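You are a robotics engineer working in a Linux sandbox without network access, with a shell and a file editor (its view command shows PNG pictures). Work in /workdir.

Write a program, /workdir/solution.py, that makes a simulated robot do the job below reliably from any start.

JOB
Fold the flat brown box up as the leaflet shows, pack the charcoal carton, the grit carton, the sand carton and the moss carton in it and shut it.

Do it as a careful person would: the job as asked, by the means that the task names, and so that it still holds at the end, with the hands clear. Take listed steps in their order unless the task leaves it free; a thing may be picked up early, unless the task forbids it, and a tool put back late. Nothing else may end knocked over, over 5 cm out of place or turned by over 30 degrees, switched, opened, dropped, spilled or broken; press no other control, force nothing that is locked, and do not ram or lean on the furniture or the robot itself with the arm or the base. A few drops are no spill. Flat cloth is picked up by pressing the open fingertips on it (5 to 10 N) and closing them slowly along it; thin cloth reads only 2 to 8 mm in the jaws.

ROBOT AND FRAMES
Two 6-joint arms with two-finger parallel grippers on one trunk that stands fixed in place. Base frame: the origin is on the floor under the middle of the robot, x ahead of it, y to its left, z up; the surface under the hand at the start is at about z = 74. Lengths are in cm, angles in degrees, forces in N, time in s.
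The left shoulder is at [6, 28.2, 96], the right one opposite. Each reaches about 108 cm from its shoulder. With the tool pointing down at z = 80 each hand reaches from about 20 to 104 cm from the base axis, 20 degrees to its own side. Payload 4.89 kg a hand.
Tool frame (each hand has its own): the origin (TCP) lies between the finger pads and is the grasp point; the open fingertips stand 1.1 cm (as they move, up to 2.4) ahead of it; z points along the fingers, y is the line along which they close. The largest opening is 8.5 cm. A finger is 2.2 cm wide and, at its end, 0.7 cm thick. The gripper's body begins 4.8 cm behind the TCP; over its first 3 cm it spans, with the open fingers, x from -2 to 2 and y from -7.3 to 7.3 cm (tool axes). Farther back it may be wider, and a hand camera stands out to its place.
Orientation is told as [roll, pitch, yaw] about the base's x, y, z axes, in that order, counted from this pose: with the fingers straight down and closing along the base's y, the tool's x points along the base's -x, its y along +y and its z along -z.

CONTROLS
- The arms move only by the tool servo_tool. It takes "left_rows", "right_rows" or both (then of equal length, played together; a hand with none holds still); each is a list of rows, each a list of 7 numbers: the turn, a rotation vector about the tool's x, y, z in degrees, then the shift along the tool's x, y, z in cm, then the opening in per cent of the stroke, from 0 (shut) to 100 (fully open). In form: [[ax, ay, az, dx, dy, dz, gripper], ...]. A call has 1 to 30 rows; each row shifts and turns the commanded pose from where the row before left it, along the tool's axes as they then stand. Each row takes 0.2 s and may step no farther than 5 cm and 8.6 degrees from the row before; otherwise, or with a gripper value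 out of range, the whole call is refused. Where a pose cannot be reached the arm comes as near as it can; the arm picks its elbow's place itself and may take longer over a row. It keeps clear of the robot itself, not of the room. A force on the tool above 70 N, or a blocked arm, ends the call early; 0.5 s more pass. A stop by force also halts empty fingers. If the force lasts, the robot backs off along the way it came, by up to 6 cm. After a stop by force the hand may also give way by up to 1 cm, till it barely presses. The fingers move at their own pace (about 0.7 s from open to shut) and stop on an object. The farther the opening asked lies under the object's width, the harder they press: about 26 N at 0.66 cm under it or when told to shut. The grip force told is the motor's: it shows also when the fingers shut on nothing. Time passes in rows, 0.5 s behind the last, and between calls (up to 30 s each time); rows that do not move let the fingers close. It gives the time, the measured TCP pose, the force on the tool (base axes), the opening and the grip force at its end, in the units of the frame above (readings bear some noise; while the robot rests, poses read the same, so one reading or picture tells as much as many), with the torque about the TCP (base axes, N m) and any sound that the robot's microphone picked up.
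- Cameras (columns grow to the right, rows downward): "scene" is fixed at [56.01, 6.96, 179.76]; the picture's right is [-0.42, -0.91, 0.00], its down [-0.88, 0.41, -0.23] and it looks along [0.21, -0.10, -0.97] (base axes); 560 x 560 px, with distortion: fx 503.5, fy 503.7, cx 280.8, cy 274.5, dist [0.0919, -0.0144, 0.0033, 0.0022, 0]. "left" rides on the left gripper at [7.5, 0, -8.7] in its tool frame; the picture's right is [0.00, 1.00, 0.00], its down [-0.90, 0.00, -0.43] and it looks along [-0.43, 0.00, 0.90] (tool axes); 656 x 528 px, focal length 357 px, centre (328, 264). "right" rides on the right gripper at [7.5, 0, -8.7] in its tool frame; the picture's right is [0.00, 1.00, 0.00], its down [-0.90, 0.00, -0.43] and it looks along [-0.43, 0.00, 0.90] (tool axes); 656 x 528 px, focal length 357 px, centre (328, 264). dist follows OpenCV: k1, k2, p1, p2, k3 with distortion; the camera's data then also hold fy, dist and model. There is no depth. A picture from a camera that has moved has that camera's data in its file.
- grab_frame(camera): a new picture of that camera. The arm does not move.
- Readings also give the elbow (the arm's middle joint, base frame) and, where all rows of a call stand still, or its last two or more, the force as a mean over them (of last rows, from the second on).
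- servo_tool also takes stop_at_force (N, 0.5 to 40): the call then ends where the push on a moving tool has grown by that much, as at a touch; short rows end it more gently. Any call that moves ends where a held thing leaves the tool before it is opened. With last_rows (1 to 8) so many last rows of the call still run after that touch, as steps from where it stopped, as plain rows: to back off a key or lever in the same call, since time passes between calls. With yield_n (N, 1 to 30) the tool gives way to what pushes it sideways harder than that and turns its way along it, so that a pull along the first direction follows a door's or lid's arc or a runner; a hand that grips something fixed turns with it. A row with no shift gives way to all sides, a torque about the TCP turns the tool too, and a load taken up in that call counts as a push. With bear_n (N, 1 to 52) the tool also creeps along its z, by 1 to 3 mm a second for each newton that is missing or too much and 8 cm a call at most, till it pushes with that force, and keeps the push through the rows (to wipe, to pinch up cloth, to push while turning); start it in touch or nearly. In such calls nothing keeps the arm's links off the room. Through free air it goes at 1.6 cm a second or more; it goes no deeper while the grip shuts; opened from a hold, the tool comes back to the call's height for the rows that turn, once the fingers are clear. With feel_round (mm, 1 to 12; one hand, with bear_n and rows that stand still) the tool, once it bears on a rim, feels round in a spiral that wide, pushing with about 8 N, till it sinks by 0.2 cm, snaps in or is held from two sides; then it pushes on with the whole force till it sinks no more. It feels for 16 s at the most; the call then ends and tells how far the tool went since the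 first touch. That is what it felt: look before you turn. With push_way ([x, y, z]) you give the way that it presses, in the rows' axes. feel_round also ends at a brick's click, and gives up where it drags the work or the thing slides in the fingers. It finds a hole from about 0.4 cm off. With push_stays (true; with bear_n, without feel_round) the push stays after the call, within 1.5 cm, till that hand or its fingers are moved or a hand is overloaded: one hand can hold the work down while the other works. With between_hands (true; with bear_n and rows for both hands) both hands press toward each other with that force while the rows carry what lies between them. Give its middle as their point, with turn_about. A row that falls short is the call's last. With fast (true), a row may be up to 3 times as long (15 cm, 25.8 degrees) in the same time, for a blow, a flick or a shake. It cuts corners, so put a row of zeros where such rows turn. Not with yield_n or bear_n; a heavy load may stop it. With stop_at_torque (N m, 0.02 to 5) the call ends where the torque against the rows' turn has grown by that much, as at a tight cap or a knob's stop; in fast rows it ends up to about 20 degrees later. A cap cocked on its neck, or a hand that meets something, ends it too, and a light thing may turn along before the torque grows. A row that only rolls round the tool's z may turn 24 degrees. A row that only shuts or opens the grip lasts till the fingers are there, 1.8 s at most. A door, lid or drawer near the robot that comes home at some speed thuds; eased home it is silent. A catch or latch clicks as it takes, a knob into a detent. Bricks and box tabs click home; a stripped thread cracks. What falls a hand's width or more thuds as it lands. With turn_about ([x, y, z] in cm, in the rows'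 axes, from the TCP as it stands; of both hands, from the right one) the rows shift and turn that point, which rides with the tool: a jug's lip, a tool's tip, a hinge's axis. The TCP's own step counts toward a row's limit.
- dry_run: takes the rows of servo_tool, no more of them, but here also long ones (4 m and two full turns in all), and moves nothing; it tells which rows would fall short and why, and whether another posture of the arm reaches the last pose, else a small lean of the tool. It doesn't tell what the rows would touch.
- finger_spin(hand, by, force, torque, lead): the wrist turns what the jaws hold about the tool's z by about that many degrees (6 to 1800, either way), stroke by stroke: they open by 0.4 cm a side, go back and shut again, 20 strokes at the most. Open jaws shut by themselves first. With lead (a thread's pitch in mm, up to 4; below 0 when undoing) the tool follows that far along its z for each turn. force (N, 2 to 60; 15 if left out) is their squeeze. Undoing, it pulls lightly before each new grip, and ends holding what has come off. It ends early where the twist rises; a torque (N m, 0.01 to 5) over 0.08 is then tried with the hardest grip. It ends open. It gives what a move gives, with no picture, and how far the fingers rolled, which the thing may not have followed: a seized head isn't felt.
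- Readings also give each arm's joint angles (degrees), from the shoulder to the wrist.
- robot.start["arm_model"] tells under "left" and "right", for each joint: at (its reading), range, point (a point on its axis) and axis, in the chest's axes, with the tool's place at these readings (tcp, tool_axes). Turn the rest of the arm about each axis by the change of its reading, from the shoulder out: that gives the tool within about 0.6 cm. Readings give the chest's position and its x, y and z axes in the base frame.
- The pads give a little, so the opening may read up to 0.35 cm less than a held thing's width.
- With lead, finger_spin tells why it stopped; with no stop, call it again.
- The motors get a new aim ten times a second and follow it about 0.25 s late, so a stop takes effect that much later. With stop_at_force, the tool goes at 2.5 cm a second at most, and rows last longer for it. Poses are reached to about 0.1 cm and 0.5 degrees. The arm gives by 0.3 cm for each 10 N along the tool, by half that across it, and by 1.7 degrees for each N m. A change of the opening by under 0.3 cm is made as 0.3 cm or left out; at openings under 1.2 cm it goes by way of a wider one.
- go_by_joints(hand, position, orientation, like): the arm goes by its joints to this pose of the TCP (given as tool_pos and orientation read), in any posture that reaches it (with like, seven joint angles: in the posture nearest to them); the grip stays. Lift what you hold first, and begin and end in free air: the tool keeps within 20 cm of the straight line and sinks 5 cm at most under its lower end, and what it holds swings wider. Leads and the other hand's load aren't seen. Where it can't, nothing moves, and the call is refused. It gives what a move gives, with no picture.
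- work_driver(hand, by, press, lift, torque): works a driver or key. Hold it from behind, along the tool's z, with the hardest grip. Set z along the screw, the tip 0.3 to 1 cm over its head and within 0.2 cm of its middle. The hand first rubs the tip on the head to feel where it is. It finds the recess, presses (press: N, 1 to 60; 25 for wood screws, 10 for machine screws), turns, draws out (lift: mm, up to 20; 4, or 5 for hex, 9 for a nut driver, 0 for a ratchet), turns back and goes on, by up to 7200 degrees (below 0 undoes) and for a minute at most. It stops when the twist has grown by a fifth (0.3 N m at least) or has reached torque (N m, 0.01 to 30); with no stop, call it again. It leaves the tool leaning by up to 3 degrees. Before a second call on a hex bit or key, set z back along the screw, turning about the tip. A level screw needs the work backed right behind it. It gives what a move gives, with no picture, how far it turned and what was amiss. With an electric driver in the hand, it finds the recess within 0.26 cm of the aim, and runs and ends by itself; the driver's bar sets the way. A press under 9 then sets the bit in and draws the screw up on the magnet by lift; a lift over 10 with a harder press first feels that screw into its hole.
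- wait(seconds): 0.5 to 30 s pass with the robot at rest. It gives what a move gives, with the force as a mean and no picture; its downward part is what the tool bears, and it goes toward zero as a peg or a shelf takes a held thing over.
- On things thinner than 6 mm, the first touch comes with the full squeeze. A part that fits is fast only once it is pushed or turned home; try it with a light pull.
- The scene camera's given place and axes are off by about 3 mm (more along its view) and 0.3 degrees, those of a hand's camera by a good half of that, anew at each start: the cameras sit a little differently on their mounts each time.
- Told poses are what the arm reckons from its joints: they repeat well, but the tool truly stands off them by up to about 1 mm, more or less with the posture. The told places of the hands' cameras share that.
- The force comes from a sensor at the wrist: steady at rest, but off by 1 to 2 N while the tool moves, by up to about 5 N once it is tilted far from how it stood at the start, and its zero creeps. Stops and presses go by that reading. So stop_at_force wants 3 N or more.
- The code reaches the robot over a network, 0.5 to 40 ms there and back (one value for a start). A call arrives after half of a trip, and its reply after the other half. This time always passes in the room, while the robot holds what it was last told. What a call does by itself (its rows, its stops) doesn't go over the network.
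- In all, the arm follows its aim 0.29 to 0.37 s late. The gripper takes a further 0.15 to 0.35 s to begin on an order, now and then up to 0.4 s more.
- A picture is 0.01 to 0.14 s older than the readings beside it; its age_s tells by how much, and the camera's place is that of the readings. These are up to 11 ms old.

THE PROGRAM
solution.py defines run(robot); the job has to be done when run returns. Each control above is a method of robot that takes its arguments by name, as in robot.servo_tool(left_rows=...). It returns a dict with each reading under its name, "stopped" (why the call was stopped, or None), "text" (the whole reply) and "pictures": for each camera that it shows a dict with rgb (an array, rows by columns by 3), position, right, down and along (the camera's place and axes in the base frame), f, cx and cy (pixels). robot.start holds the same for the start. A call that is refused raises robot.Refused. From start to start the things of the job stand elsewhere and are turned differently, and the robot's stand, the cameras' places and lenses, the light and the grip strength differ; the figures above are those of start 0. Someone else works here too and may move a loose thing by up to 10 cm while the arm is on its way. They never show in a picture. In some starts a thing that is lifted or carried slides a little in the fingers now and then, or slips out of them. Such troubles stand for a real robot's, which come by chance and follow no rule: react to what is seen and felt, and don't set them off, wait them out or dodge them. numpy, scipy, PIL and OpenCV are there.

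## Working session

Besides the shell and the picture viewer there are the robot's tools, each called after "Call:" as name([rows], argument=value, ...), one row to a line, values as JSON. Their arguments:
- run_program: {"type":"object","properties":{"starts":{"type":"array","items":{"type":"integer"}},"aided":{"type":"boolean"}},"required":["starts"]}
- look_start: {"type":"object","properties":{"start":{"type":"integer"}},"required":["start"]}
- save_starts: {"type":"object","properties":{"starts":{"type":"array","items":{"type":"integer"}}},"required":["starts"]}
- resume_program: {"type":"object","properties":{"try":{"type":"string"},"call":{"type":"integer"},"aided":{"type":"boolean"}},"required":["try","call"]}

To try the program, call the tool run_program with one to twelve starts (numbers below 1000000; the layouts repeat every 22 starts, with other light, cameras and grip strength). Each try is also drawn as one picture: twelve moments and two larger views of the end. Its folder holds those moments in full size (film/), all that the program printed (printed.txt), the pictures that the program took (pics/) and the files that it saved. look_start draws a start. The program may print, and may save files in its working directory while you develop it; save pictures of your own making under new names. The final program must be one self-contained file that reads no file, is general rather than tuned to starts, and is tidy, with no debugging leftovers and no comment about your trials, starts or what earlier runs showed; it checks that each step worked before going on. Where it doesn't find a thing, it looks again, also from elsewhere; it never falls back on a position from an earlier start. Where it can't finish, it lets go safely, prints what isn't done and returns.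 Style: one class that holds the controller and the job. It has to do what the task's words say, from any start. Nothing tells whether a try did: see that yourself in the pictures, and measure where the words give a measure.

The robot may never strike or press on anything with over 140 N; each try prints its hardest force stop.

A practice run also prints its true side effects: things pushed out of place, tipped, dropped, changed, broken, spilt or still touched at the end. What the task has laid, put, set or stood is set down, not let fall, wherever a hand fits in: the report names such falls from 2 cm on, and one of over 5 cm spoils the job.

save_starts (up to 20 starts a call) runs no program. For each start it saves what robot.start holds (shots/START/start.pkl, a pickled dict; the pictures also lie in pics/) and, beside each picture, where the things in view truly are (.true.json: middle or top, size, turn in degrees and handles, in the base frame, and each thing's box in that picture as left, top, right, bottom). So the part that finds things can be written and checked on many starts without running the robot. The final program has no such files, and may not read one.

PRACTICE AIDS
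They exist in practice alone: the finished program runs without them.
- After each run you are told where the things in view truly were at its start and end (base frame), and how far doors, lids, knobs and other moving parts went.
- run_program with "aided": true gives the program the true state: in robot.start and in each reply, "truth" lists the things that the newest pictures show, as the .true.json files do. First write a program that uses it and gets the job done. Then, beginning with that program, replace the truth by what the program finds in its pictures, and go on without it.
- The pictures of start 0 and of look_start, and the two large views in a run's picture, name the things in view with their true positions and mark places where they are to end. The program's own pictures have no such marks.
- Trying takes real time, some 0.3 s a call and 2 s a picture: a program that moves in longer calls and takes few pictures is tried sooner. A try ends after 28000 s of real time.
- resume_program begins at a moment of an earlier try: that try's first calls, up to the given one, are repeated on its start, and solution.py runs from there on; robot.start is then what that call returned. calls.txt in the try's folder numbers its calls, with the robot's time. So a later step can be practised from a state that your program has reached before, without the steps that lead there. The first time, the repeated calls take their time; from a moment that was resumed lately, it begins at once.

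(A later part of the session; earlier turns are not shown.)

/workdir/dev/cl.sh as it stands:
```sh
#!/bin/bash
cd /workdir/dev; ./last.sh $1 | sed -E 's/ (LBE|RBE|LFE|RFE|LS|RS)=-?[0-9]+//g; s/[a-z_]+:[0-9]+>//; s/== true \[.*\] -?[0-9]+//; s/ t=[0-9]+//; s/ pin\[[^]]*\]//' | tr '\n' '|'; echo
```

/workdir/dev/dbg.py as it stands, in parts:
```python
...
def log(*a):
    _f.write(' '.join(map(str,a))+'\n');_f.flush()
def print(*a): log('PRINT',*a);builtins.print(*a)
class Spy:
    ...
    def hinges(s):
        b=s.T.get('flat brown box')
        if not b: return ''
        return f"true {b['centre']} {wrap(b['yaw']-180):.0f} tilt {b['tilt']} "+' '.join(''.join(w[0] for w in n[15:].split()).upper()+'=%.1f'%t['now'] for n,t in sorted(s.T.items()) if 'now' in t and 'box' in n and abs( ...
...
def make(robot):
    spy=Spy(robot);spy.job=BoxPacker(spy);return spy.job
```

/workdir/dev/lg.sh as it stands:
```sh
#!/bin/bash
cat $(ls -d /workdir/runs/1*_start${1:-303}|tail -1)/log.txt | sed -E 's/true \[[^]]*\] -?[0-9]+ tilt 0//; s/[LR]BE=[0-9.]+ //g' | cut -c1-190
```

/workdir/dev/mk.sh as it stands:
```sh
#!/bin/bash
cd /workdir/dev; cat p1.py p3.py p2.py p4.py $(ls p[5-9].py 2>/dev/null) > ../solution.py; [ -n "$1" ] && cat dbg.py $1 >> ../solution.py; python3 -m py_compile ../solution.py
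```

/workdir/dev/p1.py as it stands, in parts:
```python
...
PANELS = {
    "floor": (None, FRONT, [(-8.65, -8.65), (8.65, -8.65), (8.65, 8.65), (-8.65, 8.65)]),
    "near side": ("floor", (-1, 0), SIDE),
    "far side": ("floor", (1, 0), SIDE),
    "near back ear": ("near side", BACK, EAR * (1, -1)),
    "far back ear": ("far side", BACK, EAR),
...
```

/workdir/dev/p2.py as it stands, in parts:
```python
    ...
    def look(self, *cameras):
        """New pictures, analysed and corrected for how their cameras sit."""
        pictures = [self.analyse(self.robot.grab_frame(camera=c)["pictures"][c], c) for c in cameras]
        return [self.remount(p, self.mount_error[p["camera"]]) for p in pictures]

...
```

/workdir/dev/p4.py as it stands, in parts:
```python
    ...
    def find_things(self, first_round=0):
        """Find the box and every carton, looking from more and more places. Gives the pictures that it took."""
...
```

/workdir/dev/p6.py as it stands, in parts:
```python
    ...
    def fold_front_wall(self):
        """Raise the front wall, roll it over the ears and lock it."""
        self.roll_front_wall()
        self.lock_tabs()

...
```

Call:
resume_program(try="102_start303", call=81, aided=true)

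```text
start 303: the program ran to its end; ended at 207 s after 15 calls; force stops 0; side effects: kit box is still touched; picture: runs/115_start303/film.png
truly, at the start (base frame, cm): flat brown box middle [80.2, -7.4, 74.2], turned 174.0 degrees; charcoal carton middle [66.6, 17.3, 75.0], turned 89.0 degrees; flat brown box inside top [80.2, -7.6, 74.3], turned 174.0 degrees; grit carton middle [83.5, 19.6, 75.0], turned -45.0 degrees; sand carton middle [81.2, 35.5, 75.0], turned -126.0 degrees; moss carton middle [99.5, 21.7, 75.0], turned -151.0 degrees; finial middle [68.2, 43.4, 75.4], turned -90.0 degrees; finial middle [68.2, 48.0, 75.4], turned -90.0 degrees; finial middle [72.8, 43.4, 75.4], turned -90.0 degrees; finial middle [72.8, 48.0, 75.4], turned -90.0 degrees; corner post middle [81.8, 46.5, 81.9], turned -90.0 degrees; flat brown box right back ear middle [67.8, -17.5, 74.2], turned to -0.0 degrees (shut 90.0, open 0.0); flat brown box right side middle [68.9, -6.3, 74.2], turned to -0.0 degrees (shut 90.0, open 0.0); corner post middle [86.4, 46.5, 81.9], turned -90.0 degrees; flat brown box right lid wing middle [67.8, -28.8, 74.1], turned to -0.0 degrees (shut 90.0, open 0.0); flat brown box right front ear middle [70.1, 4.9, 74.2], turned to 0.0 degrees (shut 90.0, open 0.0)
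truly, at the end (base frame, cm): flat brown box middle [70.4, -10.3, 74.1], turned 178.0 degrees; charcoal carton middle [66.6, 17.3, 75.0], turned 89.0 degrees; flat brown box inside top [70.4, -10.5, 74.3], turned 178.0 degrees; grit carton middle [83.5, 19.6, 75.0], turned -45.0 degrees; sand carton middle [81.2, 35.5, 75.0], turned -126.0 degrees; moss carton middle [99.5, 21.7, 75.0], turned -151.0 degrees; flat brown box wall top middle [70.7, -2.0, 79.5], turned to 85.7 degrees (shut 90.0, open 0.0); flat brown box inner wall middle [70.6, -2.4, 76.9], turned to 93.6 degrees (shut 90.0, open 0.0); flat brown box front wall middle [70.7, -1.7, 76.8], turned to 89.5 degrees (shut 90.0, open 0.0); flat brown box left back ear middle [75.8, -18.8, 76.8], turned to 90.5 degrees (shut 90.0, open 0.0); flat brown box right back ear middle [64.3, -18.5, 76.8], turned to 89.6 degrees (shut 90.0, open 0.0); flat brown box back wall middle [70.0, -21.7, 74.2], turned to 0.3 degrees (shut 90.0, open 0.0); flat brown box right front ear middle [64.9, -1.8, 76.8], turned to 89.6 degrees (shut 90.0, open 0.0); flat brown box left side middle [79.0, -10.6, 76.8], turned to 89.4 degrees (shut 90.0, open 0.0); flat brown box right side middle [61.7, -10.0, 76.8], turned to 89.4 degrees (shut 90.0, open 0.0)
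truly, parts that move: flat brown box right back ear turns from 90 (shut) to 0 (open) degrees: -0 at the start, -0 to 89.6 on the way, 89.6 at the end; flat brown box right side turns from 90 (shut) to 0 (open) degrees: -0 at the start, -0 to 89.4 on the way, 89.4 at the end; flat brown box right lid wing turns from 90 (shut) to 0 (open) degrees: -0 at the start, -0 to -0 on the way, -0 at the end; flat brown box right front ear turns from 90 (shut) to 0 (open) degrees: 0 at the start, 0 to 89.6 on the way, 89.6 at the end; flat brown box inner wall turns from 90 (shut) to 0 (open) degrees: 110.6 at the start, 93.6 to 110.6 on the way, 93.6 at the end; flat brown box front wall turns from 90 (shut) to 0 (open) degrees: 90 at the start, 89.5 to 90 on the way, 89.5 at the end; flat brown box wall top turns from 90 (shut) to 0 (open) degrees: 69.4 at the start, 69.4 to 85.7 on the way, 85.7 at the end; flat brown box left back ear turns from 90 (shut) to 0 (open) degrees: 90.5 at the start, 90.5 to 90.5 on the way, 90.5 at the end
locked
```

```bash
cd /workdir/dev; ./lg.sh; cat x4.py; awk 'NR>=80 && NR<=200' ../runs/102_start303/calls.txt | awk '{printf "%s:%s:%s ", $1,$2,substr($4,1,1)}'
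```

```text
[-4.53  8.23  1.64] [-1.14 -2.63 -8.  ] 0.95 None
 FW=90.0 IW=110.6 LS=89.4 RFE=89.6 RS=89.4 WT=69.4
2 t=190 lock_tabs:1099 l [-4.52  8.23  1.64] F[-3.4 -1.8 -0.3] w0.95 pin[-5  1 35] 
       FW=90.0 IW=110.5 LS=89.4 RFE=89.6 RS=89.4 WT=69.5
4 t=192 lock_tabs:1099 l [-4.49  8.24  1.55] F[-2.  -0.7  0.7] w0.95 pin[-4  1 35] 
       FW=90.0 IW=109.7 LS=89.4 RFE=89.6 RS=89.4 WT=70.4
6 t=195 lock_tabs:1099 l [-4.47  8.23  0.67] F[ 1. -2. -1.] w0.95 pin[-4  1 35] stopped in row 8 (left hand): the held thing left the tool; the commanded pose is now the measured one
       FW=89.8 IW=104.9 LS=89.4 RFE=89.6 RS=89.4 WT=75.3
8 t=197 lock_tabs:1099 l [-4.51  8.27  0.4 ] F[-0.4  0.1 -0.2] w1.23 pin[-4  2 34] 
       FW=89.7 IW=103.6 LS=89.4 RFE=89.6 RS=89.4 WT=75.4
10 t=199 lock_tabs:1099 l [-4.49  8.23  0.56] F[-0.3 -0.   0.1] w2.55 pin[-4  1 34] 
       FW=89.7 IW=103.6 LS=89.4 RFE=89.6 RS=89.4 WT=75.4
12 t=200 lock_tabs:1100 l [-4.44  8.22  7.04] F[-0.5  0.4 -0.5] w2.55 pin[-4  1 34] 
       FW=89.7 IW=103.6 LS=89.4 RFE=89.6 RS=89.4 WT=75.4
14 t=207 lock_tabs:1103 l [0.04 8.04 7.03] F[-0.3 -0.  -0.5] w0.0 pin[-4  2 34]  heard: click, click
       FW=89.5 IW=93.6 LS=89.4 RFE=89.6 RS=89.4 WT=85.7
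PRINT locked
def run(robot):
    c=make(robot);c.__dict__.update(box=np.array([70.36115694157577, -10.179278057060412, -1.405927581973581]),mat_near=62,mat_left=35,pressing='floor from the back',creases={n:90 for n in PANELS if n.endswith((' ear',' side'))},bench=np.array([69,-10.36,0]))
    c.mount_error={'left': np.array([-0.04, -0.06, -0.17,  0.06, -0.01,  0.06]), 'right': np.array([ 0.15, -0.06, -0.11, -0.09,  0.14, -0.03]), 'scene': np.array([ 0.02,  0.11, -0.03, -0.16, -0.22, -0.2 ])}
    c.opening={h:0.0 for h in HANDS};c.look('left');log(c.robot.hinges())
    try:
        c.fold_front_wall()
        print('locked')
    except Exception: log(traceback.format_exc());print('CRASH',traceback.format_exc()[-100:])
80:186.7:s 81:188.7:s 82:190.1:s 83:191.4:s 84:193.1:s 85:194.4:s 86:200.6:s 87:206.5:s 88:213.2:s 89:214.7:s 90:216.9:s 91:219.3:s 92:220.8:s 93:222.3:s 94:223.8:s 95:227.4:s 96:227.4:g 97:227.5:g 98:227.6:g 99:234.2:s 100:238.3:s 101:239.2:s 102:240.9:s 103:240.9:g 104:240.9:g 105:244.3:s 106:249.8:s 107:250.9:s 108:252.6:s 109:254.4:s 110:256.2:s 111:259.1:s 112:260.9:s 113:262.4:s 114:263.6:s 115:264.9:s 116:266.4:s 117:267.6:s 118:269.3:s 119:270.6:s 120:276.9:s 121:282.7:s 122:289.4:s 123:290.9:s 124:293.2:s 125:295.6:s 126:297.0:s 127:298.5:s 128:300.0:s 129:303.7:s 130:303.7:g 131:303.8:g 132:303.8:g 133:310.2:s 134:314.3:s 135:315.2:s 136:316.9:s 137:316.9:g 138:317.0:g 139:319.4:s 140:320.7:s 141:323.0:s 142:323.9:s 143:325.5:s 144:325.5:g 145:325.6:g 146:328.2:s 147:333.6:s 148:335.4:s 149:336.5:s 150:337.5:s 151:339.5:s 152:340.5:s 153:341.6:s 154:343.1:s 155:344.4:s 156:345.6:s 157:346.9:s 158:348.2:s 159:349.5:s 160:350.8:s 161:352.0:s 162:353.3:s 163:356.1:s 164:358.4:s 165:359.9:s 166:361.5:s 167:363.0:s 168:364.5:s 169:368.1:s 170:368.1:g 171:368.2:g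 172:368.3:g 173:373.6:s 174:377.5:s 175:378.3:s 176:380.0:s 177:380.0:g 178:380.1:g 179:383.5:s 180:389.0:s 181:391.1:s 182:392.1:s 183:393.9:s 184:395.0:s 185:396.8:s 186:398.5:s 187:400.2:s 188:401.7:s 189:403.0:s 190:404.3:s 191:405.5:s 192:407.2:s 193:408.5:s 194:414.8:s 195:420.8:s 196:427.5:s 197:429.2:s 198:431.4:s 199:433.8:s 200:435.3:s 
```

```bash
cd /workdir/dev; cat > x7.py <<'E'
def run(robot):
    c=make(robot);c.__dict__.update(box=np.array([70.36115694157577, -10.179278057060412, -1.405927581973581]),mat_near=62,mat_left=35,pressing=None,creases={n:90 for n in PANELS if n.endswith((' ear',' side','front wall','wall top','inner wall'))},bench=np.array([69,-10.36,0]))
    c.mount_error={'left': np.array([-0.04, -0.06, -0.17,  0.06, -0.01,  0.06]), 'right': np.array([ 0.15, -0.06, -0.11, -0.09,  0.14, -0.03]), 'scene': np.array([ 0.02,  0.11, -0.03, -0.16, -0.22, -0.2 ])}
    c.look('left');log(c.robot.hinges())
    mv=c.move
    def move(*a,**k):
        r=mv(*a,**k)
        if c.pressing: c.look('right');log('     ',c.robot.hinges())
        return r
    c.move=move
    try:
        c.find_things()
        c.fold_front_wall()
        print('locked')
    except Exception: log(traceback.format_exc());print('CRASH',traceback.format_exc()[-100:])
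E
./mk.sh x7.py
```

```text
(no output)
```

Call:
resume_program(try="102_start303", call=128, aided=true)

```text
start 303: the program ran to its end; ended at 358 s after 54 calls; force stops 0; side effects: kit box is still touched; kit box inner is still touched; picture: runs/116_start303/film.png
truly, at the start (base frame, cm): flat brown box middle [80.2, -7.4, 74.2], turned 174.0 degrees; charcoal carton middle [66.6, 17.3, 75.0], turned 89.0 degrees; flat brown box inside top [80.2, -7.6, 74.3], turned 174.0 degrees; grit carton middle [83.5, 19.6, 75.0], turned -45.0 degrees; sand carton middle [81.2, 35.5, 75.0], turned -126.0 degrees; moss carton middle [99.5, 21.7, 75.0], turned -151.0 degrees; finial middle [68.2, 43.4, 75.4], turned -90.0 degrees; finial middle [68.2, 48.0, 75.4], turned -90.0 degrees; finial middle [72.8, 43.4, 75.4], turned -90.0 degrees; finial middle [72.8, 48.0, 75.4], turned -90.0 degrees; corner post middle [81.8, 46.5, 81.9], turned -90.0 degrees; flat brown box right back ear middle [67.8, -17.5, 74.2], turned to -0.0 degrees (shut 90.0, open 0.0); flat brown box right side middle [68.9, -6.3, 74.2], turned to -0.0 degrees (shut 90.0, open 0.0); corner post middle [86.4, 46.5, 81.9], turned -90.0 degrees; flat brown box right lid wing middle [67.8, -28.8, 74.1], turned to -0.0 degrees (shut 90.0, open 0.0); flat brown box right front ear middle [70.1, 4.9, 74.2], turned to 0.0 degrees (shut 90.0, open 0.0)
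truly, at the end (base frame, cm): flat brown box middle [70.6, -10.3, 74.1], turned 178.0 degrees; charcoal carton middle [66.6, 17.3, 75.0], turned 89.0 degrees; flat brown box inside top [70.6, -10.5, 74.3], turned 178.0 degrees; grit carton middle [83.5, 19.6, 75.0], turned -45.0 degrees; sand carton middle [81.2, 35.5, 75.0], turned -126.0 degrees; moss carton middle [99.5, 21.7, 75.0], turned -151.0 degrees; flat brown box wall top middle [71.0, 1.0, 79.0], turned to 42.7 degrees (shut 90.0, open 0.0); flat brown box inner wall middle [70.9, -1.7, 79.4], turned to 77.7 degrees (shut 90.0, open 0.0); flat brown box front wall middle [70.9, -0.3, 76.4], turned to 59.0 degrees (shut 90.0, open 0.0); flat brown box right front ear middle [65.2, -1.7, 76.7], turned to 88.5 degrees (shut 90.0, open 0.0); flat brown box left side middle [79.2, -10.6, 76.8], turned to 91.0 degrees (shut 90.0, open 0.0); flat brown box left back ear middle [76.0, -18.8, 76.7], turned to 90.3 degrees (shut 90.0, open 0.0); flat brown box left front ear middle [76.5, -2.1, 76.7], turned to 88.6 degrees (shut 90.0, open 0.0); flat brown box back wall middle [70.2, -21.6, 74.1], turned to 0.2 degrees (shut 90.0, open 0.0); flat brown box right back ear middle [64.6, -18.5, 76.7], turned to 89.5 degrees (shut 90.0, open 0.0); flat brown box right side middle [62.0, -10.0, 76.8], turned to 91.0 degrees (shut 90.0, open 0.0)
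truly, parts that move: flat brown box right back ear turns from 90 (shut) to 0 (open) degrees: -0 at the start, -0 to 89.6 on the way, 89.5 at the end; flat brown box right side turns from 90 (shut) to 0 (open) degrees: -0 at the start, -0 to 91.1 on the way, 91 at the end; flat brown box right lid wing turns from 90 (shut) to 0 (open) degrees: -0 at the start, -0 to 0.4 on the way, 0.4 at the end; flat brown box right front ear turns from 90 (shut) to 0 (open) degrees: 0 at the start, 0 to 91.1 on the way, 88.5 at the end; flat brown box inner wall turns from 90 (shut) to 0 (open) degrees: 110.6 at the start, 63.6 to 118 on the way, 77.7 at the end; flat brown box front wall turns from 90 (shut) to 0 (open) degrees: 90 at the start, 48.2 to 90.4 on the way, 59 at the end; flat brown box wall top turns from 90 (shut) to 0 (open) degrees: 69.4 at the start, 14.4 to 69.6 on the way, 42.7 at the end; flat brown box left back ear turns from 90 (shut) to 0 (open) degrees: 90.5 at the start, 90.3 to 90.5 on the way, 90.3 at the end
CRASH down against the front wall")
RuntimeError: the inner wall did not come down against the front wall
```

```bash
cd /workdir/dev; ./lg.sh | sed -E 's/[a-z_]+:[0-9]+>//g'
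```

```text
 FW=49.8 IW=70.7 LS=90.7 RFE=88.2 RS=90.9 WT=38.5
2 t=304 survey:602 l [ 3.22 20.08 38.93] F[-0.4  0.1 -0.4] w8.48 r [  4.24 -26.01  38.81] F[-0.1  1.2 -0.2] w8.48 
  BOX True [ 70.35 -10.3   -1.69]  FW=49.8 IW=70.7 LFE=89.5 LS=90.7 RFE=88.2 RS=90.9 WT=38.5
  CARTONS True charcoal [ 66.56  17.21 -91.5 ] e[-0.04 -0.09] grit [ 83.47  19.59 -45.  ] e[-0.03 -0.01] sand [81.07 35.48 55.5 ] e[-0.13 -0.02] moss [99.43 21.73 28.5 ] e[-0.07  0.03]
6 t=309 pin:948 l [ 0.99 18.   19.95] F[-0.4  0.3  0.1] w0.0 
7 t=313 press:249 r [ 0.03 -3.47  2.57] F[-1.3  1.   0.4] w0.0 
8 t=314 press:250 r [-0.01 -3.43  1.2 ] F[-0.7  1.   0.1] w0.0 
9 t=316 bear:243 r [ 0.01 -3.42  0.91] F[-10.7   0.8  35.2] w0.0 
  BOX True [73.21 -7.75 -2.01]  FW=49.7 IW=70.7 LFE=89.5 LS=90.7 RFE=88.2 RS=90.9 WT=38.5
12 t=318 lift_off:260 r [-2.77 -5.95  7.14] F[-1.1  0.9 -0.2] w0.0 
13 t=320 pin:948 l [ 1.01 17.94 19.99] F[-0.7  0.2 -0.1] w0.0 
14 t=322 press:249 r [ 0.06 -3.53  2.69] F[-1.4  1.1  0.1] w0.0 
15 t=323 press:250 r [ 0.02 -3.55  1.25] F[-1.3  0.6  0.4] w0.0 
16 t=325 bear:243 r [ 0.03 -3.54  0.89] F[-11.    1.   34.6] w0.0 
  BOX False [73.21 -7.75 -2.01]  FW=49.7 IW=70.6 LFE=89.5 LS=90.7 RFE=88.2 RS=90.9 WT=38.5
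19 t=328 roll_front_wall:1076 l [-4.52 14.21  4.48] F[-0.1  0.1  0.8] w5.35 pin[-10   1  35] 
       FW=49.7 IW=70.6 LFE=89.5 LS=90.7 RFE=88.2 RS=90.9 WT=38.5
21 t=334 roll_front_wall:1081 l [-4.53  6.18  4.55] F[0.1 0.3 9. ] w5.57 pin[-9  1 34] 
       FW=58.4 IW=77.8 LFE=91.0 LS=90.7 RFE=89.3 RS=90.9 WT=42.7
23 t=335 roll_front_wall:1084 l [-4.46  5.91  4.56] F[-2.5 -1.2 15.8] w5.71 pin[-8  1 34] 
       FW=60.2 IW=90.3 LFE=91.2 LS=90.7 RFE=89.5 RS=90.9 WT=30.3
25 t=338 roll_front_wall:1084 l [-4.48  5.83  4.52] F[-6.4 -4.1 25.6] w5.63 pin[-7  1 33] 
       FW=62.0 IW=101.9 LFE=92.8 LS=90.9 RFE=91.1 RS=91.0 WT=18.3
27 t=339 roll_front_wall:1084 l [-4.48  5.72  4.43] F[ -4.5 -11.6  30.7] w5.99 pin[-7  2 33] 
       FW=62.0 IW=101.6 LFE=92.5 LS=91.0 RFE=90.7 RS=91.1 WT=18.7
29 t=340 roll_front_wall:1084 l [-4.47  6.86  2.53] F[-0.7  5.   7.1] w4.84 pin[-8  1 36] 
       FW=59.6 IW=83.1 LFE=88.6 LS=91.0 RFE=88.5 RS=91.1 WT=37.4
31 t=342 roll_front_wall:1084 l [-4.46  7.02  2.24] F[1.  0.8 7.9] w4.87 pin[-8  1 36] 
       FW=59.4 IW=83.1 LFE=88.4 LS=91.0 RFE=88.5 RS=91.1 WT=37.5
33 t=343 roll_front_wall:1084 l [-4.49  7.22  1.91] F[0.9 0.7 7. ] w4.87 pin[-7  1 36] 
       FW=58.6 IW=83.0 LFE=88.4 LS=91.0 RFE=88.5 RS=91.1 WT=37.6
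35 t=344 roll_front_wall:1088 l [-4.51  7.86  2.26] F[0.  2.7 1.6] w4.37 pin[-7  0 36] stopped in row 4 (left hand): the held thing left the tool; the commanded pose is 
       FW=53.1 IW=81.8 LFE=88.3 LS=90.9 RFE=88.2 RS=91.0 WT=39.5
37 t=346 roll_front_wall:1088 l [-4.53  7.9   2.3 ] F[-0.9 -2.7  4.6] w4.31 pin[-7  1 36] 
       FW=52.7 IW=82.4 LFE=88.1 LS=90.9 RFE=88.2 RS=91.0 WT=39.0
39 t=347 roll_front_wall:1088 l [-4.51  8.01  2.32] F[-1.2 -2.5  4.6] w4.28 pin[-7  1 36] 
       FW=51.6 IW=82.7 LFE=88.1 LS=90.9 RFE=88.2 RS=91.0 WT=39.0
41 t=348 roll_front_wall:1088 l [-4.51  7.96  2.38] F[-2.4  5.5  5.9] w4.23 pin[-8  0 36] 
       FW=52.4 IW=82.8 LFE=90.1 LS=90.9 RFE=89.2 RS=91.0 WT=38.8
43 t=350 roll_front_wall:1088 l [-4.51  7.98  2.47] F[-1.1  0.9  2.5] w4.09 pin[-8  1 36] 
       FW=52.8 IW=82.9 LFE=90.0 LS=90.9 RFE=89.0 RS=91.0 WT=38.6
45 t=351 roll_front_wall:1088 l [-4.5   8.02  2.51] F[-0.  -1.5  3.6] w4.0 pin[-7  1 36] 
       FW=52.6 IW=82.9 LFE=88.8 LS=90.9 RFE=88.2 RS=91.0 WT=38.6
47 t=352 roll_front_wall:1088 l [-4.51  7.95  2.6 ] F[-1.9  4.3  5.1] w3.89 pin[-7  0 36] 
       FW=54.6 IW=83.4 LFE=89.6 LS=90.9 RFE=88.6 RS=91.0 WT=37.8
49 t=354 roll_front_wall:1088 l [-4.51  8.02  2.74] F[0.4 0.6 2.9] w3.67 pin[-7  1 36] 
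       FW=54.7 IW=83.4 LFE=89.6 LS=90.9 RFE=88.6 RS=91.0 WT=37.7
51 t=355 roll_front_wall:1088 l [-4.5   8.08  2.78] F[ 0.  -1.   4.2] w3.56 pin[-7  1 36] 
       FW=54.5 IW=83.4 LFE=88.6 LS=91.0 RFE=88.3 RS=91.0 WT=37.7
53 t=358 roll_front_wall:1091 l [-4.46  8.08  3.76] F[-2.   1.9  2.7] w7.45 pin[-8  1 36] 
       FW=59.0 IW=77.7 LFE=88.6 LS=91.0 RFE=88.5 RS=91.0 WT=42.7
Traceback (most recent call last):
  File "solution.py", line 1298, in run
    c.fold_front_wall()
    ~~~~~~~~~~~~~~~~~^^
  File "solution.py", line 1110, in fold_front_wall
    self.roll_front_wall()
    ~~~~~~~~~~~~~~~~~~~~^^
  File "solution.py", line 1092, in roll_front_wall
    raise RuntimeError("the inner wall did not come down against the front wall")
RuntimeError: the inner wall did not come down against the front wall

PRINT CRASH down against the front wall")
RuntimeError: the inner wall did not come down against the front wall
```

```bash
cd /workdir/dev; cat p4.py
```

```text
    def survey(self, round_=0):
        """Pictures of the whole mat with both hands high above it, from other places in later rounds."""
        x, left = [(74, 20), (66, 32), (78, 10), (60, 22)][round_ % 4]
        spots = [self.within_reach(hand, vec(x, self.box[1] + y, 114), tool(0)) for hand, y in zip(HANDS, (left, -26))]
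        self.go_both(*[self.over(hand, (spot, tool(0), STROKE), 14) + STAY for hand, spot in zip(HANDS, spots)])
        return self.look(*CAMERAS)

    def see_box(self, pictures, spread=10):
        """Update the box's place by its flat panels, or by the finished tray. Tells whether it was found."""
        solids = self.panels(self.creases)
        if self.pressing == "lid":
            solids = self.panels({**self.creases, "back wall": 0})
            solids = {name: solids[name] for name in COVER}
        marks = [solid for name, solid in solids.items() if solid[:, 2].max() < 1 or self.clicks and name in TRAY]
        walls = [placed(solid, self.box) for solid in solids.values() if solid[:, 2].max() > 1 and not self.clicks]
        rough = self.search_box(pictures, solids.values(), self.box, self.box[2] + np.arange(-spread, spread + 1, 5))
        starts = [self.box] if self.creases and apart(rough, self.box) > 12 else [self.box, rough]
        pictures = [self.blot(picture, walls) for picture in pictures]
        place, agree = max((self.fit_box(pictures, marks, start) for start in starts), key=lambda fit: fit[1])
        if agree >= 45:
            self.box = place
        return agree >= 45

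    def see_cartons(self, pictures):
        """Update the cartons' places from the hands' pictures. Tells whether all lie free and were told apart."""
        sightings = [carton for p in pictures if p["camera"] in HANDS for carton in self.spot_cartons(p)]
        found, count = [], len(CARTON_COLOUR)
        for place, _, _ in sorted(sightings, key=lambda carton: -carton[2]):
            if len(found) < count and all(apart(place, other) > 3.5 for other in found):
                found.append(place)
        if len(found) < count or sum(self.footprint([placed(0.8 * CARTON_SOLID, p)]) for p in found).max() > 1:
            return False
        cost = np.array([sum(unlike for seen, unlike, _ in sightings if apart(seen, place) < 1.5) for place in found])
        namings = sorted((cost[list(order)].trace(), order) for order in permutations(range(count)))
        (least, order), (next_least, _) = namings[:2]
        if least > cost.min(1).sum() + 0.3 or next_least < least + 0.25:
            return False
        self.cartons = {name: found[i] for name, i in zip(CARTON_COLOUR, order)}
        return True

    def find_things(self, first_round=0):
        """Find the box and every carton, looking from more and more places. Gives the pictures that it took."""
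        taken = []
        for round_ in range(first_round, first_round + 6):
            pictures = self.survey(round_)
            taken += pictures
            if self.mat_near is None and not self.measure_mat(pictures[:2]):
                continue
            under_lid = "lid" in self.creases
            if self.see_box(pictures, spread=15 if self.creases else 50) and (under_lid or self.see_cartons(taken)):
                return taken
            if self.stray and round_ > first_round and self.rescue(self.stray):
                taken = []
        raise RuntimeError("the box and the cartons were not all found")

    def get_bearings(self):
        """Find everything, then view the blank with the wrists turned both ways to true the cameras."""
        pictures = self.find_things()
        for yaw in (-40, 95):
            self.go_both(*[[(vec(71, self.box[1] + y, 101), tool(side * yaw), 0.0)] + STAY
                           for y, side in ((20, -1), (-20, 1))])
            pictures += self.look(*HANDS)
        self.calibrate(pictures)
        x = self.mat_near + 7
        left_hand_limit = -22 + 0.7 * max(0, x - 69)
        self.bench = np.array([x, max(self.box[1] - 3, left_hand_limit), 0])
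```

```bash
cd /workdir/dev; cat p2.py
```

```text
    # ------------------------------------------------------------------ seeing

    def look(self, *cameras):
        """New pictures, analysed and corrected for how their cameras sit."""
        pictures = [self.analyse(self.robot.grab_frame(camera=c)["pictures"][c], c) for c in cameras]
        return [self.remount(p, self.mount_error[p["camera"]]) for p in pictures]

    @staticmethod
    def remount(picture, error):
        """The picture with its camera shifted along, and turned about, the camera's own axes."""
        axes = np.array([picture["right"], picture["down"], picture["along"]], float)
        right, down, along = axes @ turn(error[3:] @ axes, 1).T
        return dict(picture, position=picture["position"] + error[:3] @ axes, right=right, down=down, along=along)

    def analyse(self, picture, camera):
        """Add layers to a picture: which pixels are clear of the fingers, card or mat, and their colours."""
        rgb = cv2.GaussianBlur(np.asarray(picture["rgb"], np.float32), (0, 0), 0.7) + 4
        red, green, blue = np.moveaxis(np.log(rgb), -1, 0)
        blueness, greenness, bright = blue - red, green - (red + blue) / 2, rgb.max(-1)
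        clear = np.pad(np.ones_like(bright[3:-3, 3:-3]), 3)
        if camera in HANDS:
            rows, columns = np.indices(bright.shape)
            below = (rows - picture["cy"]) / picture["f"] - 0.18 + 0.043 * self.tip_length(self.width(camera))
            aside = abs(columns - picture["cx"]) / picture["f"] - self.width(camera) / 28 + 0.02
            clear[(below > 0.45) | ((below > 0) & (aside > 0) & (aside < 0.16 + 1.6 * below))] = 0
        # The mat is the bluest large area on the table. It tells the camera's colour cast,
        # and how much a bright exposure has washed the colours out.
        plain = clear * (abs(greenness - 0.06) < 0.15) * (bright > 40)
        on_table = self.top_view(picture, blueness)[self.top_view(picture, plain) > 0.99]
        mat = (plain > 0) & (abs(blueness - np.percentile(np.append(on_table, 0.3), 85)) < 0.2)
        if mat.any():
            gain = np.interp(np.median(bright[mat]), (110, 200), (1, 1.8))
            blueness = 0.3 + gain * (blueness - np.median(blueness[mat]))
            greenness = 0.06 + gain * (greenness - np.median(greenness[mat]))
        warmth = np.clip(-(blueness + 0.08) / 0.4, -1, 1) * (greenness < 0.3) * (bright > 24)
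        return dict(picture, camera=camera, smooth=rgb, clear=clear, warmth=(warmth * clear).astype(np.float32),
                    mat=plain * (abs(blueness - 0.35) < 0.2), colour=np.dstack([blueness, greenness]))

    @staticmethod
    def project(picture, points):
        """Pixels and depths of points of the base frame."""
        axes = np.array([picture["right"], picture["down"], picture["along"]], float)
        x, y, depth = np.moveaxis((points - np.asarray(picture["position"], float)) @ axes.T, -1, 0)
        x, y = x / np.maximum(depth, 0.5), y / np.maximum(depth, 0.5)
        if picture.get("dist") is not None:
            k1, k2, p1, p2, k3 = picture["dist"]
            r = np.minimum(x * x + y * y, 1.5)
            k = 1 + k1 * r + k2 * r ** 2 + k3 * r ** 3
            x, y = x * k + 2 * p1 * x * y + p2 * (r + 2 * x * x), y * k + 2 * p2 * x * y + p1 * (r + 2 * y * y)
        pixels = np.stack([picture["cx"] + picture["f"] * x, picture["cy"] + picture.get("fy", picture["f"]) * y], -1)
        return pixels.astype(np.float32), depth

    @staticmethod
    def sample(layer, pixels):
        pixels = pixels.astype(np.float32)
        return cv2.remap(layer, pixels[..., 0], pixels[..., 1], cv2.INTER_LINEAR)

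    def top_view(self, picture, layer, height=0.0):
        points = np.dstack([GRID, np.full(GRID.shape[:2], TABLE + height)])
        return self.sample(layer, self.project(picture, points)[0])

    @staticmethod
    def footprint(solids):
        """The cells of the top view that convex solids cover."""
        cover = np.zeros(GRID.shape[:2], np.uint8)
        for solid in solids:
            corners = np.round((solid[:, :2] - GRID[0, 0]) / CELL).astype(np.int32)
            cv2.fillConvexPoly(cover, cv2.convexHull(corners[:, ::-1].copy()), 1)
        return cover

    def outline(self, picture, solids):
        """Points along the outline that convex solids show in a picture, and its outward normals."""
        cover = np.zeros(picture["clear"].shape, np.uint8)
        points, normals = [np.zeros((0, 3))], [np.zeros((0, 2))]
        for solid in solids:
            pixels, depth = self.project(picture, solid)
            if depth.min() < 2:
                return points[0], normals[0]
            hull = cv2.convexHull(pixels, returnPoints=False)[:, 0]
            cv2.fillConvexPoly(cover, np.round(pixels[hull]).astype(np.int32), 1)
            for a, b in zip(hull, np.roll(hull, -1)):
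                count = int(np.linalg.norm(solid[b] - solid[a]) / 0.45)
                along = pixels[b] - pixels[a]
                if count > 2 and np.linalg.norm(along) > 5:
                    points.append(np.linspace(solid[a], solid[b], count + 1)[1:-1])
                    normals.append(np.tile((along[1], -along[0]) / np.linalg.norm(along), (count - 1, 1)))
        points, normals = np.vstack(points), np.vstack(normals)
        if not len(points):
            return points, normals
        beside = (self.project(picture, points)[0] + 2.5 * normals)[None]
        keep = (self.sample(cover, beside)[0] == 0) & (self.sample(picture["clear"], beside)[0] > 0.9)
        return points[keep], normals[keep]

    def edges(self, picture, solids, reach):
        """Where card gives way to mat within reach of the solids' outline.

        Gives the points that have such an edge, their normals and the edges' offsets in pixels.
        """
        points, normals = self.outline(picture, solids)
        if not len(points):
            return points, normals, np.zeros(0)
        pixels, depth = self.project(picture, points)
        span = int(np.clip(reach * picture["f"] / np.median(depth), 2, 30))
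        steps = np.arange(-span - 4, span + 4.1, 0.5)
        profile = self.sample(picture["warmth"], pixels[:, None] + steps[:, None] * normals[:, None])
        windows = np.lib.stride_tricks.sliding_window_view(profile, 17, axis=1)
        inside, outside = windows[..., :6].mean(-1), windows[..., -6:].mean(-1)
        fall = windows[..., 4:8].mean(-1) - windows[..., 9:13].mean(-1)
        score = fall * (inside > 0.35) * (outside < -0.55) * (1 - 0.3 * abs(steps[8:-8]) / span)
        offset, found = steps[8:-8][score.argmax(1)], score.max(1) > 0.4
        across = offset[:, None] + np.arange(-3, 3.1, 0.5)
        colours = self.sample(picture["smooth"], pixels[:, None] + across[..., None] * normals[:, None])
        colours -= 0.8 * colours.mean(-1, keepdims=True)
        slope = np.maximum(np.einsum("nkc,nc->nk", np.diff(colours, axis=1), colours[:, -1] - colours[:, 0]), 1e-3) ** 2
        offset = offset + slope @ np.arange(-2.75, 2.8, 0.5) / slope.sum(1)
        return points[found], normals[found], offset[found]

    def misfit(self, picture, solids, place, reach):
        """How far the box's outline lies off a picture's edges, point by point.

        Also gives how that changes with the box's place and with the camera's, and each point's weight.
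        """
        points, normals, offset = self.edges(picture, [placed(s, place) for s in solids], reach)
        pixels, depth = self.project(picture, points)
        scale = picture["f"] / depth
        axes = [picture["right"], picture["down"], picture["along"]]
        ways = [vec(1, 0), vec(0, 1), np.radians(np.cross(UP, points - vec(*place[:2])))]
        ways += [-axis for axis in axes] + [np.radians(np.cross(points - picture["position"], axis)) for axis in axes]
        shifts = [self.project(picture, points + 0.1 * way)[0] - pixels for way in ways]
        slope = [(shift * normals).sum(1) / 0.1 / scale for shift in shifts]
        return offset / scale, np.stack(slope, 1), np.minimum(scale / 9, 1) ** 3

    @staticmethod
    def solve(miss, slope, weight, reach, stiffness):
        """The change that best removes the misses, with little heed to those that stand out."""
        change = np.zeros(len(stiffness))
        for tolerance in np.geomspace(reach, 0.15, 6):
            trust = weight / (1 + ((miss - slope @ change) / tolerance) ** 2) ** 2
            change = np.linalg.solve((slope.T * trust) @ slope + np.diag(stiffness), slope.T @ (trust * miss))
        return change

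    def fit_box(self, pictures, solids, place):
        """Move the box's place till its outline lies on the pictures' edges. Also gives how many points agree."""
        for reach in (2, 1, 0.5):
            miss, slope, weight = map(np.concatenate, zip(*[self.misfit(p, solids, place, reach) for p in pictures]))
            change = self.solve(miss, slope[:, :3], weight, reach, (0.02, 0.02, 1e-4))
            place = place + change
        return place, int((abs(miss - slope[:, :3] @ change) < 0.3).sum())

    def calibrate(self, pictures):
        """Work out how the cameras really sit on their mounts, from several views of the box at rest."""
        solids, parts = list(self.panels(self.creases).values()), []
        for picture in pictures:
            miss, slope, weight = self.misfit(picture, solids, self.box, 1.2)
            mounts = [slope[:, 3:] * (camera == picture["camera"]) for camera in CAMERAS]
            parts.append((miss, np.hstack([slope[:, :3], *mounts]), weight))
        change = self.solve(*map(np.concatenate, zip(*parts)), 1.5, [1e-4] * 3 + [0.7] * 12 + [0.2] * 6)
        self.box = self.box + change[:3]
        for camera, error in zip(CAMERAS, change[3:].reshape(3, 6)):
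            self.mount_error[camera] = self.mount_error[camera] + error

    @staticmethod
    def panels(angles):
        """The corners of each panel in the box frame, with the creases bent by these angles."""
        frames, solids = {None: (np.eye(3), np.zeros(3))}, {}
        for name, (parent, way, corners) in PANELS.items():
            out = vec(*way)
            crease = out * corners[0][0] + UP * CARD / 2
            bend = turn(np.cross(out, UP), angles.get(name, 0))
            axes, origin = frames[parent]
            axes, origin = frames[name] = axes @ bend, origin + axes @ (crease - bend @ crease)
            flat = [out * d + abs(np.cross(out, UP)) * s + UP * z for z in (0, CARD) for d, s in corners]
            solids[name] = np.array(flat) @ axes.T + origin
        return solids

    def search_box(self, pictures, solids, guess, yaws):
        """The place at which the box's shape covers the most card and has the most mat around it."""
        on_mat = GRID[..., 0] > self.mat_near + 0.5
        views = [self.top_view(p, p["warmth"]) for p in pictures]
        views = [(view * (abs(view) > 0.6) * on_mat)[::2, ::2].astype(np.float32) for view in views]
        anchor = np.round((guess[:2] - GRID[0, 0]) / CELL / 2).astype(int)
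        best = (-np.inf, guess)
        for yaw in yaws:
            score = 0
            for picture, view in zip(pictures, views):
                eye = np.asarray(picture["position"], float)
                rays = [placed(s, (*guess[:2], yaw)) - eye for s in solids]
                shape = self.footprint([eye + r * (TABLE - eye[2]) / np.minimum(r[:, 2:], -3) for r in rays])[::2, ::2]
                kernel = 3.0 * shape - 2.0 * cv2.dilate(shape, np.ones((9, 9), np.uint8))
                score = score + cv2.filter2D(view, -1, kernel, anchor=(int(anchor[1]), int(anchor[0])),
                                             borderType=cv2.BORDER_CONSTANT)
            if score.max() > best[0]:
                best = (score.max(), np.array([*GRID[::2, ::2][np.unravel_index(score.argmax(), score.shape)], yaw]))
        return best[1]

    def measure_mat(self, pictures):
        """Find the mat's near and left edges. Tells whether enough of it is in view."""
        mat = np.max([self.top_view(p, p["mat"]) for p in pictures], 0) > 0.5
        mat = cv2.morphologyEx(mat.astype(np.uint8), cv2.MORPH_OPEN, np.ones((5, 5), np.uint8))
        _, labels, stats, _ = cv2.connectedComponentsWithStats(mat)
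        mat = mat * (stats[labels, cv2.CC_STAT_AREA] * CELL ** 2 > 300)
        rows, columns = np.flatnonzero(mat.sum(1) * CELL > 15), np.flatnonzero(mat.sum(0) * CELL > 15)
        if not len(rows) or not len(columns):
            return False
        self.mat_near, self.mat_left = GRID[rows[0], 0, 0], GRID[0, columns[-1], 1]
        return True

    def stands(self, picture, name):
        """Whether a folded panel stands square: the flutes of its cut top edge show where they should.

        The flap's edge runs along the flutes, so it is told by the mat that shows where it lay.
        """
        if name == "flap":
            bed = placed(block(np.arange(-4, 6), (-34.3, -33.8, -33.3)), self.box)
            return self.sample(picture["warmth"], self.project(picture, bed)[0][None]).mean() < -0.3
        solid = self.panels({**self.creases, "back wall": 0})[name]
        start, end = solid[solid[:, 2] > solid[:, 2].max() - 0.01].reshape(2, 2, 3).mean(0)
        way, along = (end - start) / apart(start, end), np.arange(0, min(apart(start, end), 8), 0.08)
        beside = start + block(*[np.arange(-1.4, 1.5, 0.1)] * 2)[..., None] * np.cross(UP, way)
        lines = np.linspace(beside[:, 0], beside[:, 1] + along[-1] * way, len(along), axis=1)
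        shade = np.log(20 + self.sample(picture["smooth"][..., 0], self.project(picture, placed(lines, self.box))[0]))
        window = np.hanning(len(along)) / np.hanning(len(along)).sum()
        shade = shade - (shade @ window)[:, None]
        ripple = abs((shade * window) @ np.exp(2j * np.pi * along / FLUTE))
        return (ripple / np.sqrt(shade ** 2 @ window + 0.003)).max() > 0.4

    def lid_tilt(self, pictures):
        """How far the lid stands open: the tilt at which its print looks the same in two pictures."""
        tilts, likeness = np.arange(-4, 40, 0.5), []
        u, along = np.meshgrid(np.arange(-6.5, 6.6, 0.15), np.arange(6, 15, 0.15))
        for tilt in tilts:
            points = placed(np.dstack([u, along * cos(tilt) - 8.65, along * sin(tilt) + 5.6]), self.box)
            views = [self.sample(p["smooth"][..., 0], self.project(p, points)[0]) for p in pictures]
            a, b = (view - cv2.GaussianBlur(view, (0, 0), 5) for view in views)
            likeness.append((a * b).sum() / (np.linalg.norm(a) * np.linalg.norm(b) + 1))
        return tilts[np.argmax(likeness)] if max(likeness) > 0.4 else 90

    def blot(self, picture, solids):
        """The picture with the places where the solids show marked as not clear."""
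        clear = picture["clear"].copy()
        for solid in solids:
            pixels, depth = self.project(picture, solid)
            if depth.min() > 2:
                cv2.fillConvexPoly(clear, np.round(cv2.convexHull(pixels)).astype(np.int32), 0)
        return dict(picture, clear=clear)

    def rims(self, picture, spots, cell):
        """For a level grid of spots, how clear an edge runs along each side of a carton's outline round them."""
        pixels = self.project(picture, spots)[0]
        patch = np.log(20 + self.sample(picture["smooth"], pixels))
        along, across = (np.einsum("ijc,ijc->ij", slope, slope) for slope in np.gradient(patch, cell, axis=(0, 1)))
        grain = (along - across) / (along + across + 0.15) * (self.sample(picture["clear"], pixels) > 0.99)
        sides = []
        for axis, sign in ((0, 1), (1, -1)):
            strip = [int(length / cell) | 1 for length in (CARTON[1 - axis] - 0.6, 0.35)]
            edge = cv2.blur(sign * grain, tuple(strip[::sign]))
            sides.append([np.roll(edge, way * round((CARTON[axis] / 2 - 0.1) / cell), axis) for way in (-1, 1)])
        return np.array(sides)

    def carton_scores(self, picture, place, reach, cell):
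        """Spots round a place, and how well the picture's edges fit a carton at each that is turned as the place is."""
        steps = np.arange(-reach - 4, reach + 4, cell)
        grid = np.concatenate(np.meshgrid(steps, steps, CARD * self.in_box(place), indexing="ij"), -1)
        spots, eye = placed(grid, place), (picture["position"] - vec(*place[:2])) @ turn(UP, place[2])
        top, foot = (self.rims(picture, spots + z * UP, cell) for z in (CARTON[2], 0))
        sides = [*top[0], *top[1]] + [np.where(eye[axis] > grid[..., axis], *foot[axis]) for axis in (0, 1)]
        inner = (slice(round(4 / cell), -round(4 / cell)),) * 2
        return spots[inner][..., :2], (0.7 * np.mean(sides, 0) + 0.3 * np.min(sides, 0))[inner]

    def fit_carton(self, picture, place):
        """The exact place of a carton near a place, how unlike each carton's colour it is and how clearly it shows.

        Glare washes a colour out, till it is equally like them all. Gives None if no carton is there.
        """
        fits = []
        for yaw in place[2] + np.arange(-12, 13, 1.5):
            spots, score = self.carton_scores(picture, (*place[:2], yaw), 1.5, 0.1)
            fits.append((score.max(), (*spots.reshape(-1, 2)[score.argmax()], yaw)))
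        clarity, place = max(fits)
        body = placed(block(np.linspace(-2.7, 2.7, 12), np.linspace(-1.8, 1.8, 9), (0.3, 1.2, 2.1)), place)
        pixels = self.project(picture, body)[0][None]
        white = self.sample(picture["smooth"], pixels).min(-1)
        colour = np.median(self.sample(picture["colour"], pixels)[white <= np.percentile(white, 30)], 0)
        strength = np.interp(np.percentile(white, 15), (70, 210), (1, 0))
        unlike = (colour - strength * np.array(list(CARTON_COLOUR.values()))) ** 2 @ (1, 4)
        like_card, off_mat = colour[0] < -0.25 and colour[1] < 0.2, place[1] > self.mat_left + 7
        return (np.array(place), unlike, clarity) if clarity > (0.65 if like_card or off_mat else 0.5) else None

    def spot_cartons(self, picture):
        """The carton-shaped things on or by the mat in one picture, as fit_carton gives them."""
        low, high, peaks = np.array([self.mat_near - 2, self.box[1] - 26]), np.array([112, self.mat_left + 12]), []
        middle, half = (low + high) / 2, (high - low) / 2
        for yaw in range(-90, 90, 9):
            spots, score = self.carton_scores(picture, (*middle, yaw), np.linalg.norm(half), 0.22)
            in_bounds = (abs(spots - middle) < half).all(-1)
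            keep = (score == cv2.dilate(score, np.ones((15, 15)))) & (score > 0.3) & in_bounds
            peaks += [(value, (*spot, yaw)) for value, spot in zip(score[keep], spots[keep])]
        peaks.sort(reverse=True)
        places = [place for i, (_, place) in enumerate(peaks) if all(apart(place, other) > 3 for _, other in peaks[:i])]
        return list(filter(None, (self.fit_carton(picture, place) for place in places[:8])))

    def spot_colour(self, picture, name):
        """The place of a carton however it lies: the largest patch of its colour near where it was last, or None."""
        place, hues = self.cartons[name], [CARTON_COLOUR[name], *CARTON_COLOUR.values(), MAT_COLOUR, CARD_COLOUR]
        alike = ((picture["colour"][..., None, :] - hues) ** 2 @ (1, 4)).argmin(-1) == 0
        alike = self.top_view(picture, picture["clear"] * alike * (picture["smooth"].min(-1) < 130), 3.5)
        nearby = (np.linalg.norm(GRID - place[:2], axis=-1) < 11) & (GRID[..., 1] < self.mat_left + 3)
        patch = nearby & (cv2.blur(alike, (7, 7)) > 0.45)
        outlines = cv2.findContours(patch.T.astype(np.uint8), cv2.RETR_EXTERNAL, cv2.CHAIN_APPROX_SIMPLE)[0]
        if max(map(cv2.contourArea, outlines), default=0) * CELL ** 2 < 4:
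            return None
        middle, _, yaw = cv2.minAreaRect(max(outlines, key=cv2.contourArea))
        return np.array([*GRID[0, 0] + CELL * np.array(middle), place[2] + wrap(yaw - place[2], 90)])
```

```bash
cd /workdir/dev; cat rp.py; echo ----; cat common.py; echo ----; cat data.py | head -40; ls ../runs/116_start303/pics | head -20; ls ../runs/*/pics.pkl | wc -l
```

```text
from data import *
R='/workdir/runs/102_start303/pics/'
class Rb: start=load(303)
B=BoxPacker(Rb);W=[8.5];B.width=lambda h:W[0]
def L(*fs): return [B.remount(B.analyse(loadpic(R+f+'.png'),f[4:]),B.mount_error[f[4:]]) for f in fs]
P=L('002_left','003_right','004_scene');B.measure_mat(P[:2]);print(B.see_box(P,50),B.box,B.mat_near,B.mat_left)
W[0]=0;P+=L('007_left','008_right','010_left','011_right');B.calibrate(P);print(B.box,B.mount_error)
print(B.see_box(L('017_left','018_right','019_scene'),35),B.box)
B.pressing='floor from the front';print(B.see_box(L('025_right','026_scene')),B.box)
B.creases={'near side':90,'far side':90,**{n:-44 for n in PANELS if n.endswith(' ear')}};print(B.see_box(L('053_right')),B.box)
B.creases.update({'near back ear':90,'far back ear':90});print(B.see_box(L('064_right')),B.box)
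print(B.see_box(L('072_left','073_scene')),B.box)
B.creases.update({'near front ear':90,'far front ear':90});print(B.see_box(L('083_left')),B.box.tolist())
----
import json,pickle,numpy as np,cv2
def load(s): return pickle.load(open(f'/workdir/shots/{s}/start.pkl','rb'))
def truth(s):
    T={}
    for c in ['scene','left','right']:
        for t in json.load(open(f'/workdir/shots/{s}/pics/000_{c}.true.json'))['things']:
            T[t['name']]=t
    return T
def project(p,P):
    P=np.asarray(P,float)-np.asarray(p['position'])
    x=P@np.asarray(p['right']);y=P@np.asarray(p['down']);z=P@np.asarray(p['along'])
    x=x/z;y=y/z
    if p.get('dist') is not None:
        k1,k2,p1,p2,k3=p['dist'];r=x*x+y*y;k=1+k1*r+k2*r*r+k3*r**3
        x,y=x*k+2*p1*x*y+p2*(r+2*x*x),y*k+p1*(r+2*y*y)+2*p2*x*y
    return np.stack([p['cx']+p['f']*x,p['cy']+p.get('fy',p['f'])*y],-1)
def Rz(a):
    a=np.radians(a);return np.array([[np.cos(a),-np.sin(a),0],[np.sin(a),np.cos(a),0],[0,0,1]])
def rect(p,c,yaw,ur,vr,z,res=0.04):
    # picture: columns = -v , rows = -u (as seen by the robot from above)
    v=np.arange(vr[1],vr[0],-res);u=np.arange(ur[1],ur[0],-res)
    V,U=np.meshgrid(v,u)
    P=np.stack([U,V,0*U],-1)@Rz(yaw).T+[c[0],c[1],z]
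    q=project(p,P).astype(np.float32)
    return cv2.remap(p['rgb'],q[...,0],q[...,1],cv2.INTER_CUBIC)
def loadpic(path):
    p=json.load(open(path.replace('.png','.json')));p['rgb']=cv2.imread(path)[:,:,::-1].copy()
    for k in ['position','right','down','along']: p[k]=np.array(p[k])
    return p
----
import glob,os,sys,time
from common import *
exec(''.join(open(f'/workdir/dev/{f}').read() for f in ['p1.py','p3.py','p2.py','p4.py']+sorted(os.path.basename(g) for g in glob.glob('/workdir/dev/p[5-9].py'))))
np.set_printoptions(precision=2,suppress=True,linewidth=200)
def groups(run):
    L=pickle.load(open(run+'/pics.pkl','rb'));fs=sorted(f for f in glob.glob(run+'/pics/*.png'));fs=fs[len(fs)-len(L):];G=[]
    for e,f in zip(L,fs):
        assert e['cam'] in f,(e['cam'],f)
        e['file']=f
        if G and G[-1][-1]['n']==e['n']-1 and e['cam'] not in [g['cam'] for g in G[-1]]: G[-1].append(e)
        else: G.append([e])
    return G
def setup(g):
    B=BoxPacker.__new__(BoxPacker);e=g[-1]
    B.width=lambda h:e['width'][h];B.box=e['box'].copy();B.creases=e['creases'];B.packed=e['packed'];B.mat_near,B.mat_left=e['mat'];B.cartons={}
    P=[B.analyse(loadpic(x['file']),x['cam']) for x in g];B.pressing=e.get('pressing');B.clicks=e.get('clicks')
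    if 'mount' in e: P=[B.remount(p,e['mount'][p['camera']]) for p in P]
    if B.mat_near is None: B.measure_mat(P[:2])
    T=e['T'];b=T.get('flat brown box')
    return B,P,(np.array([*b['centre'][:2],wrap(b['yaw']-180)]) if b else None),{k[:-7]:np.array([*t['centre'][:2],t['yaw']]) for k,t in T.items() if 'carton' in k}
164_left.json
164_left.png
166_left.json
166_left.png
167_right.json
167_right.png
168_scene.json
168_scene.png
173_left.json
173_left.png
174_scene.json
174_scene.png
180_left.json
180_left.png
181_scene.json
181_scene.png
183_right.json
183_right.png
185_right.json
185_right.png
115
```

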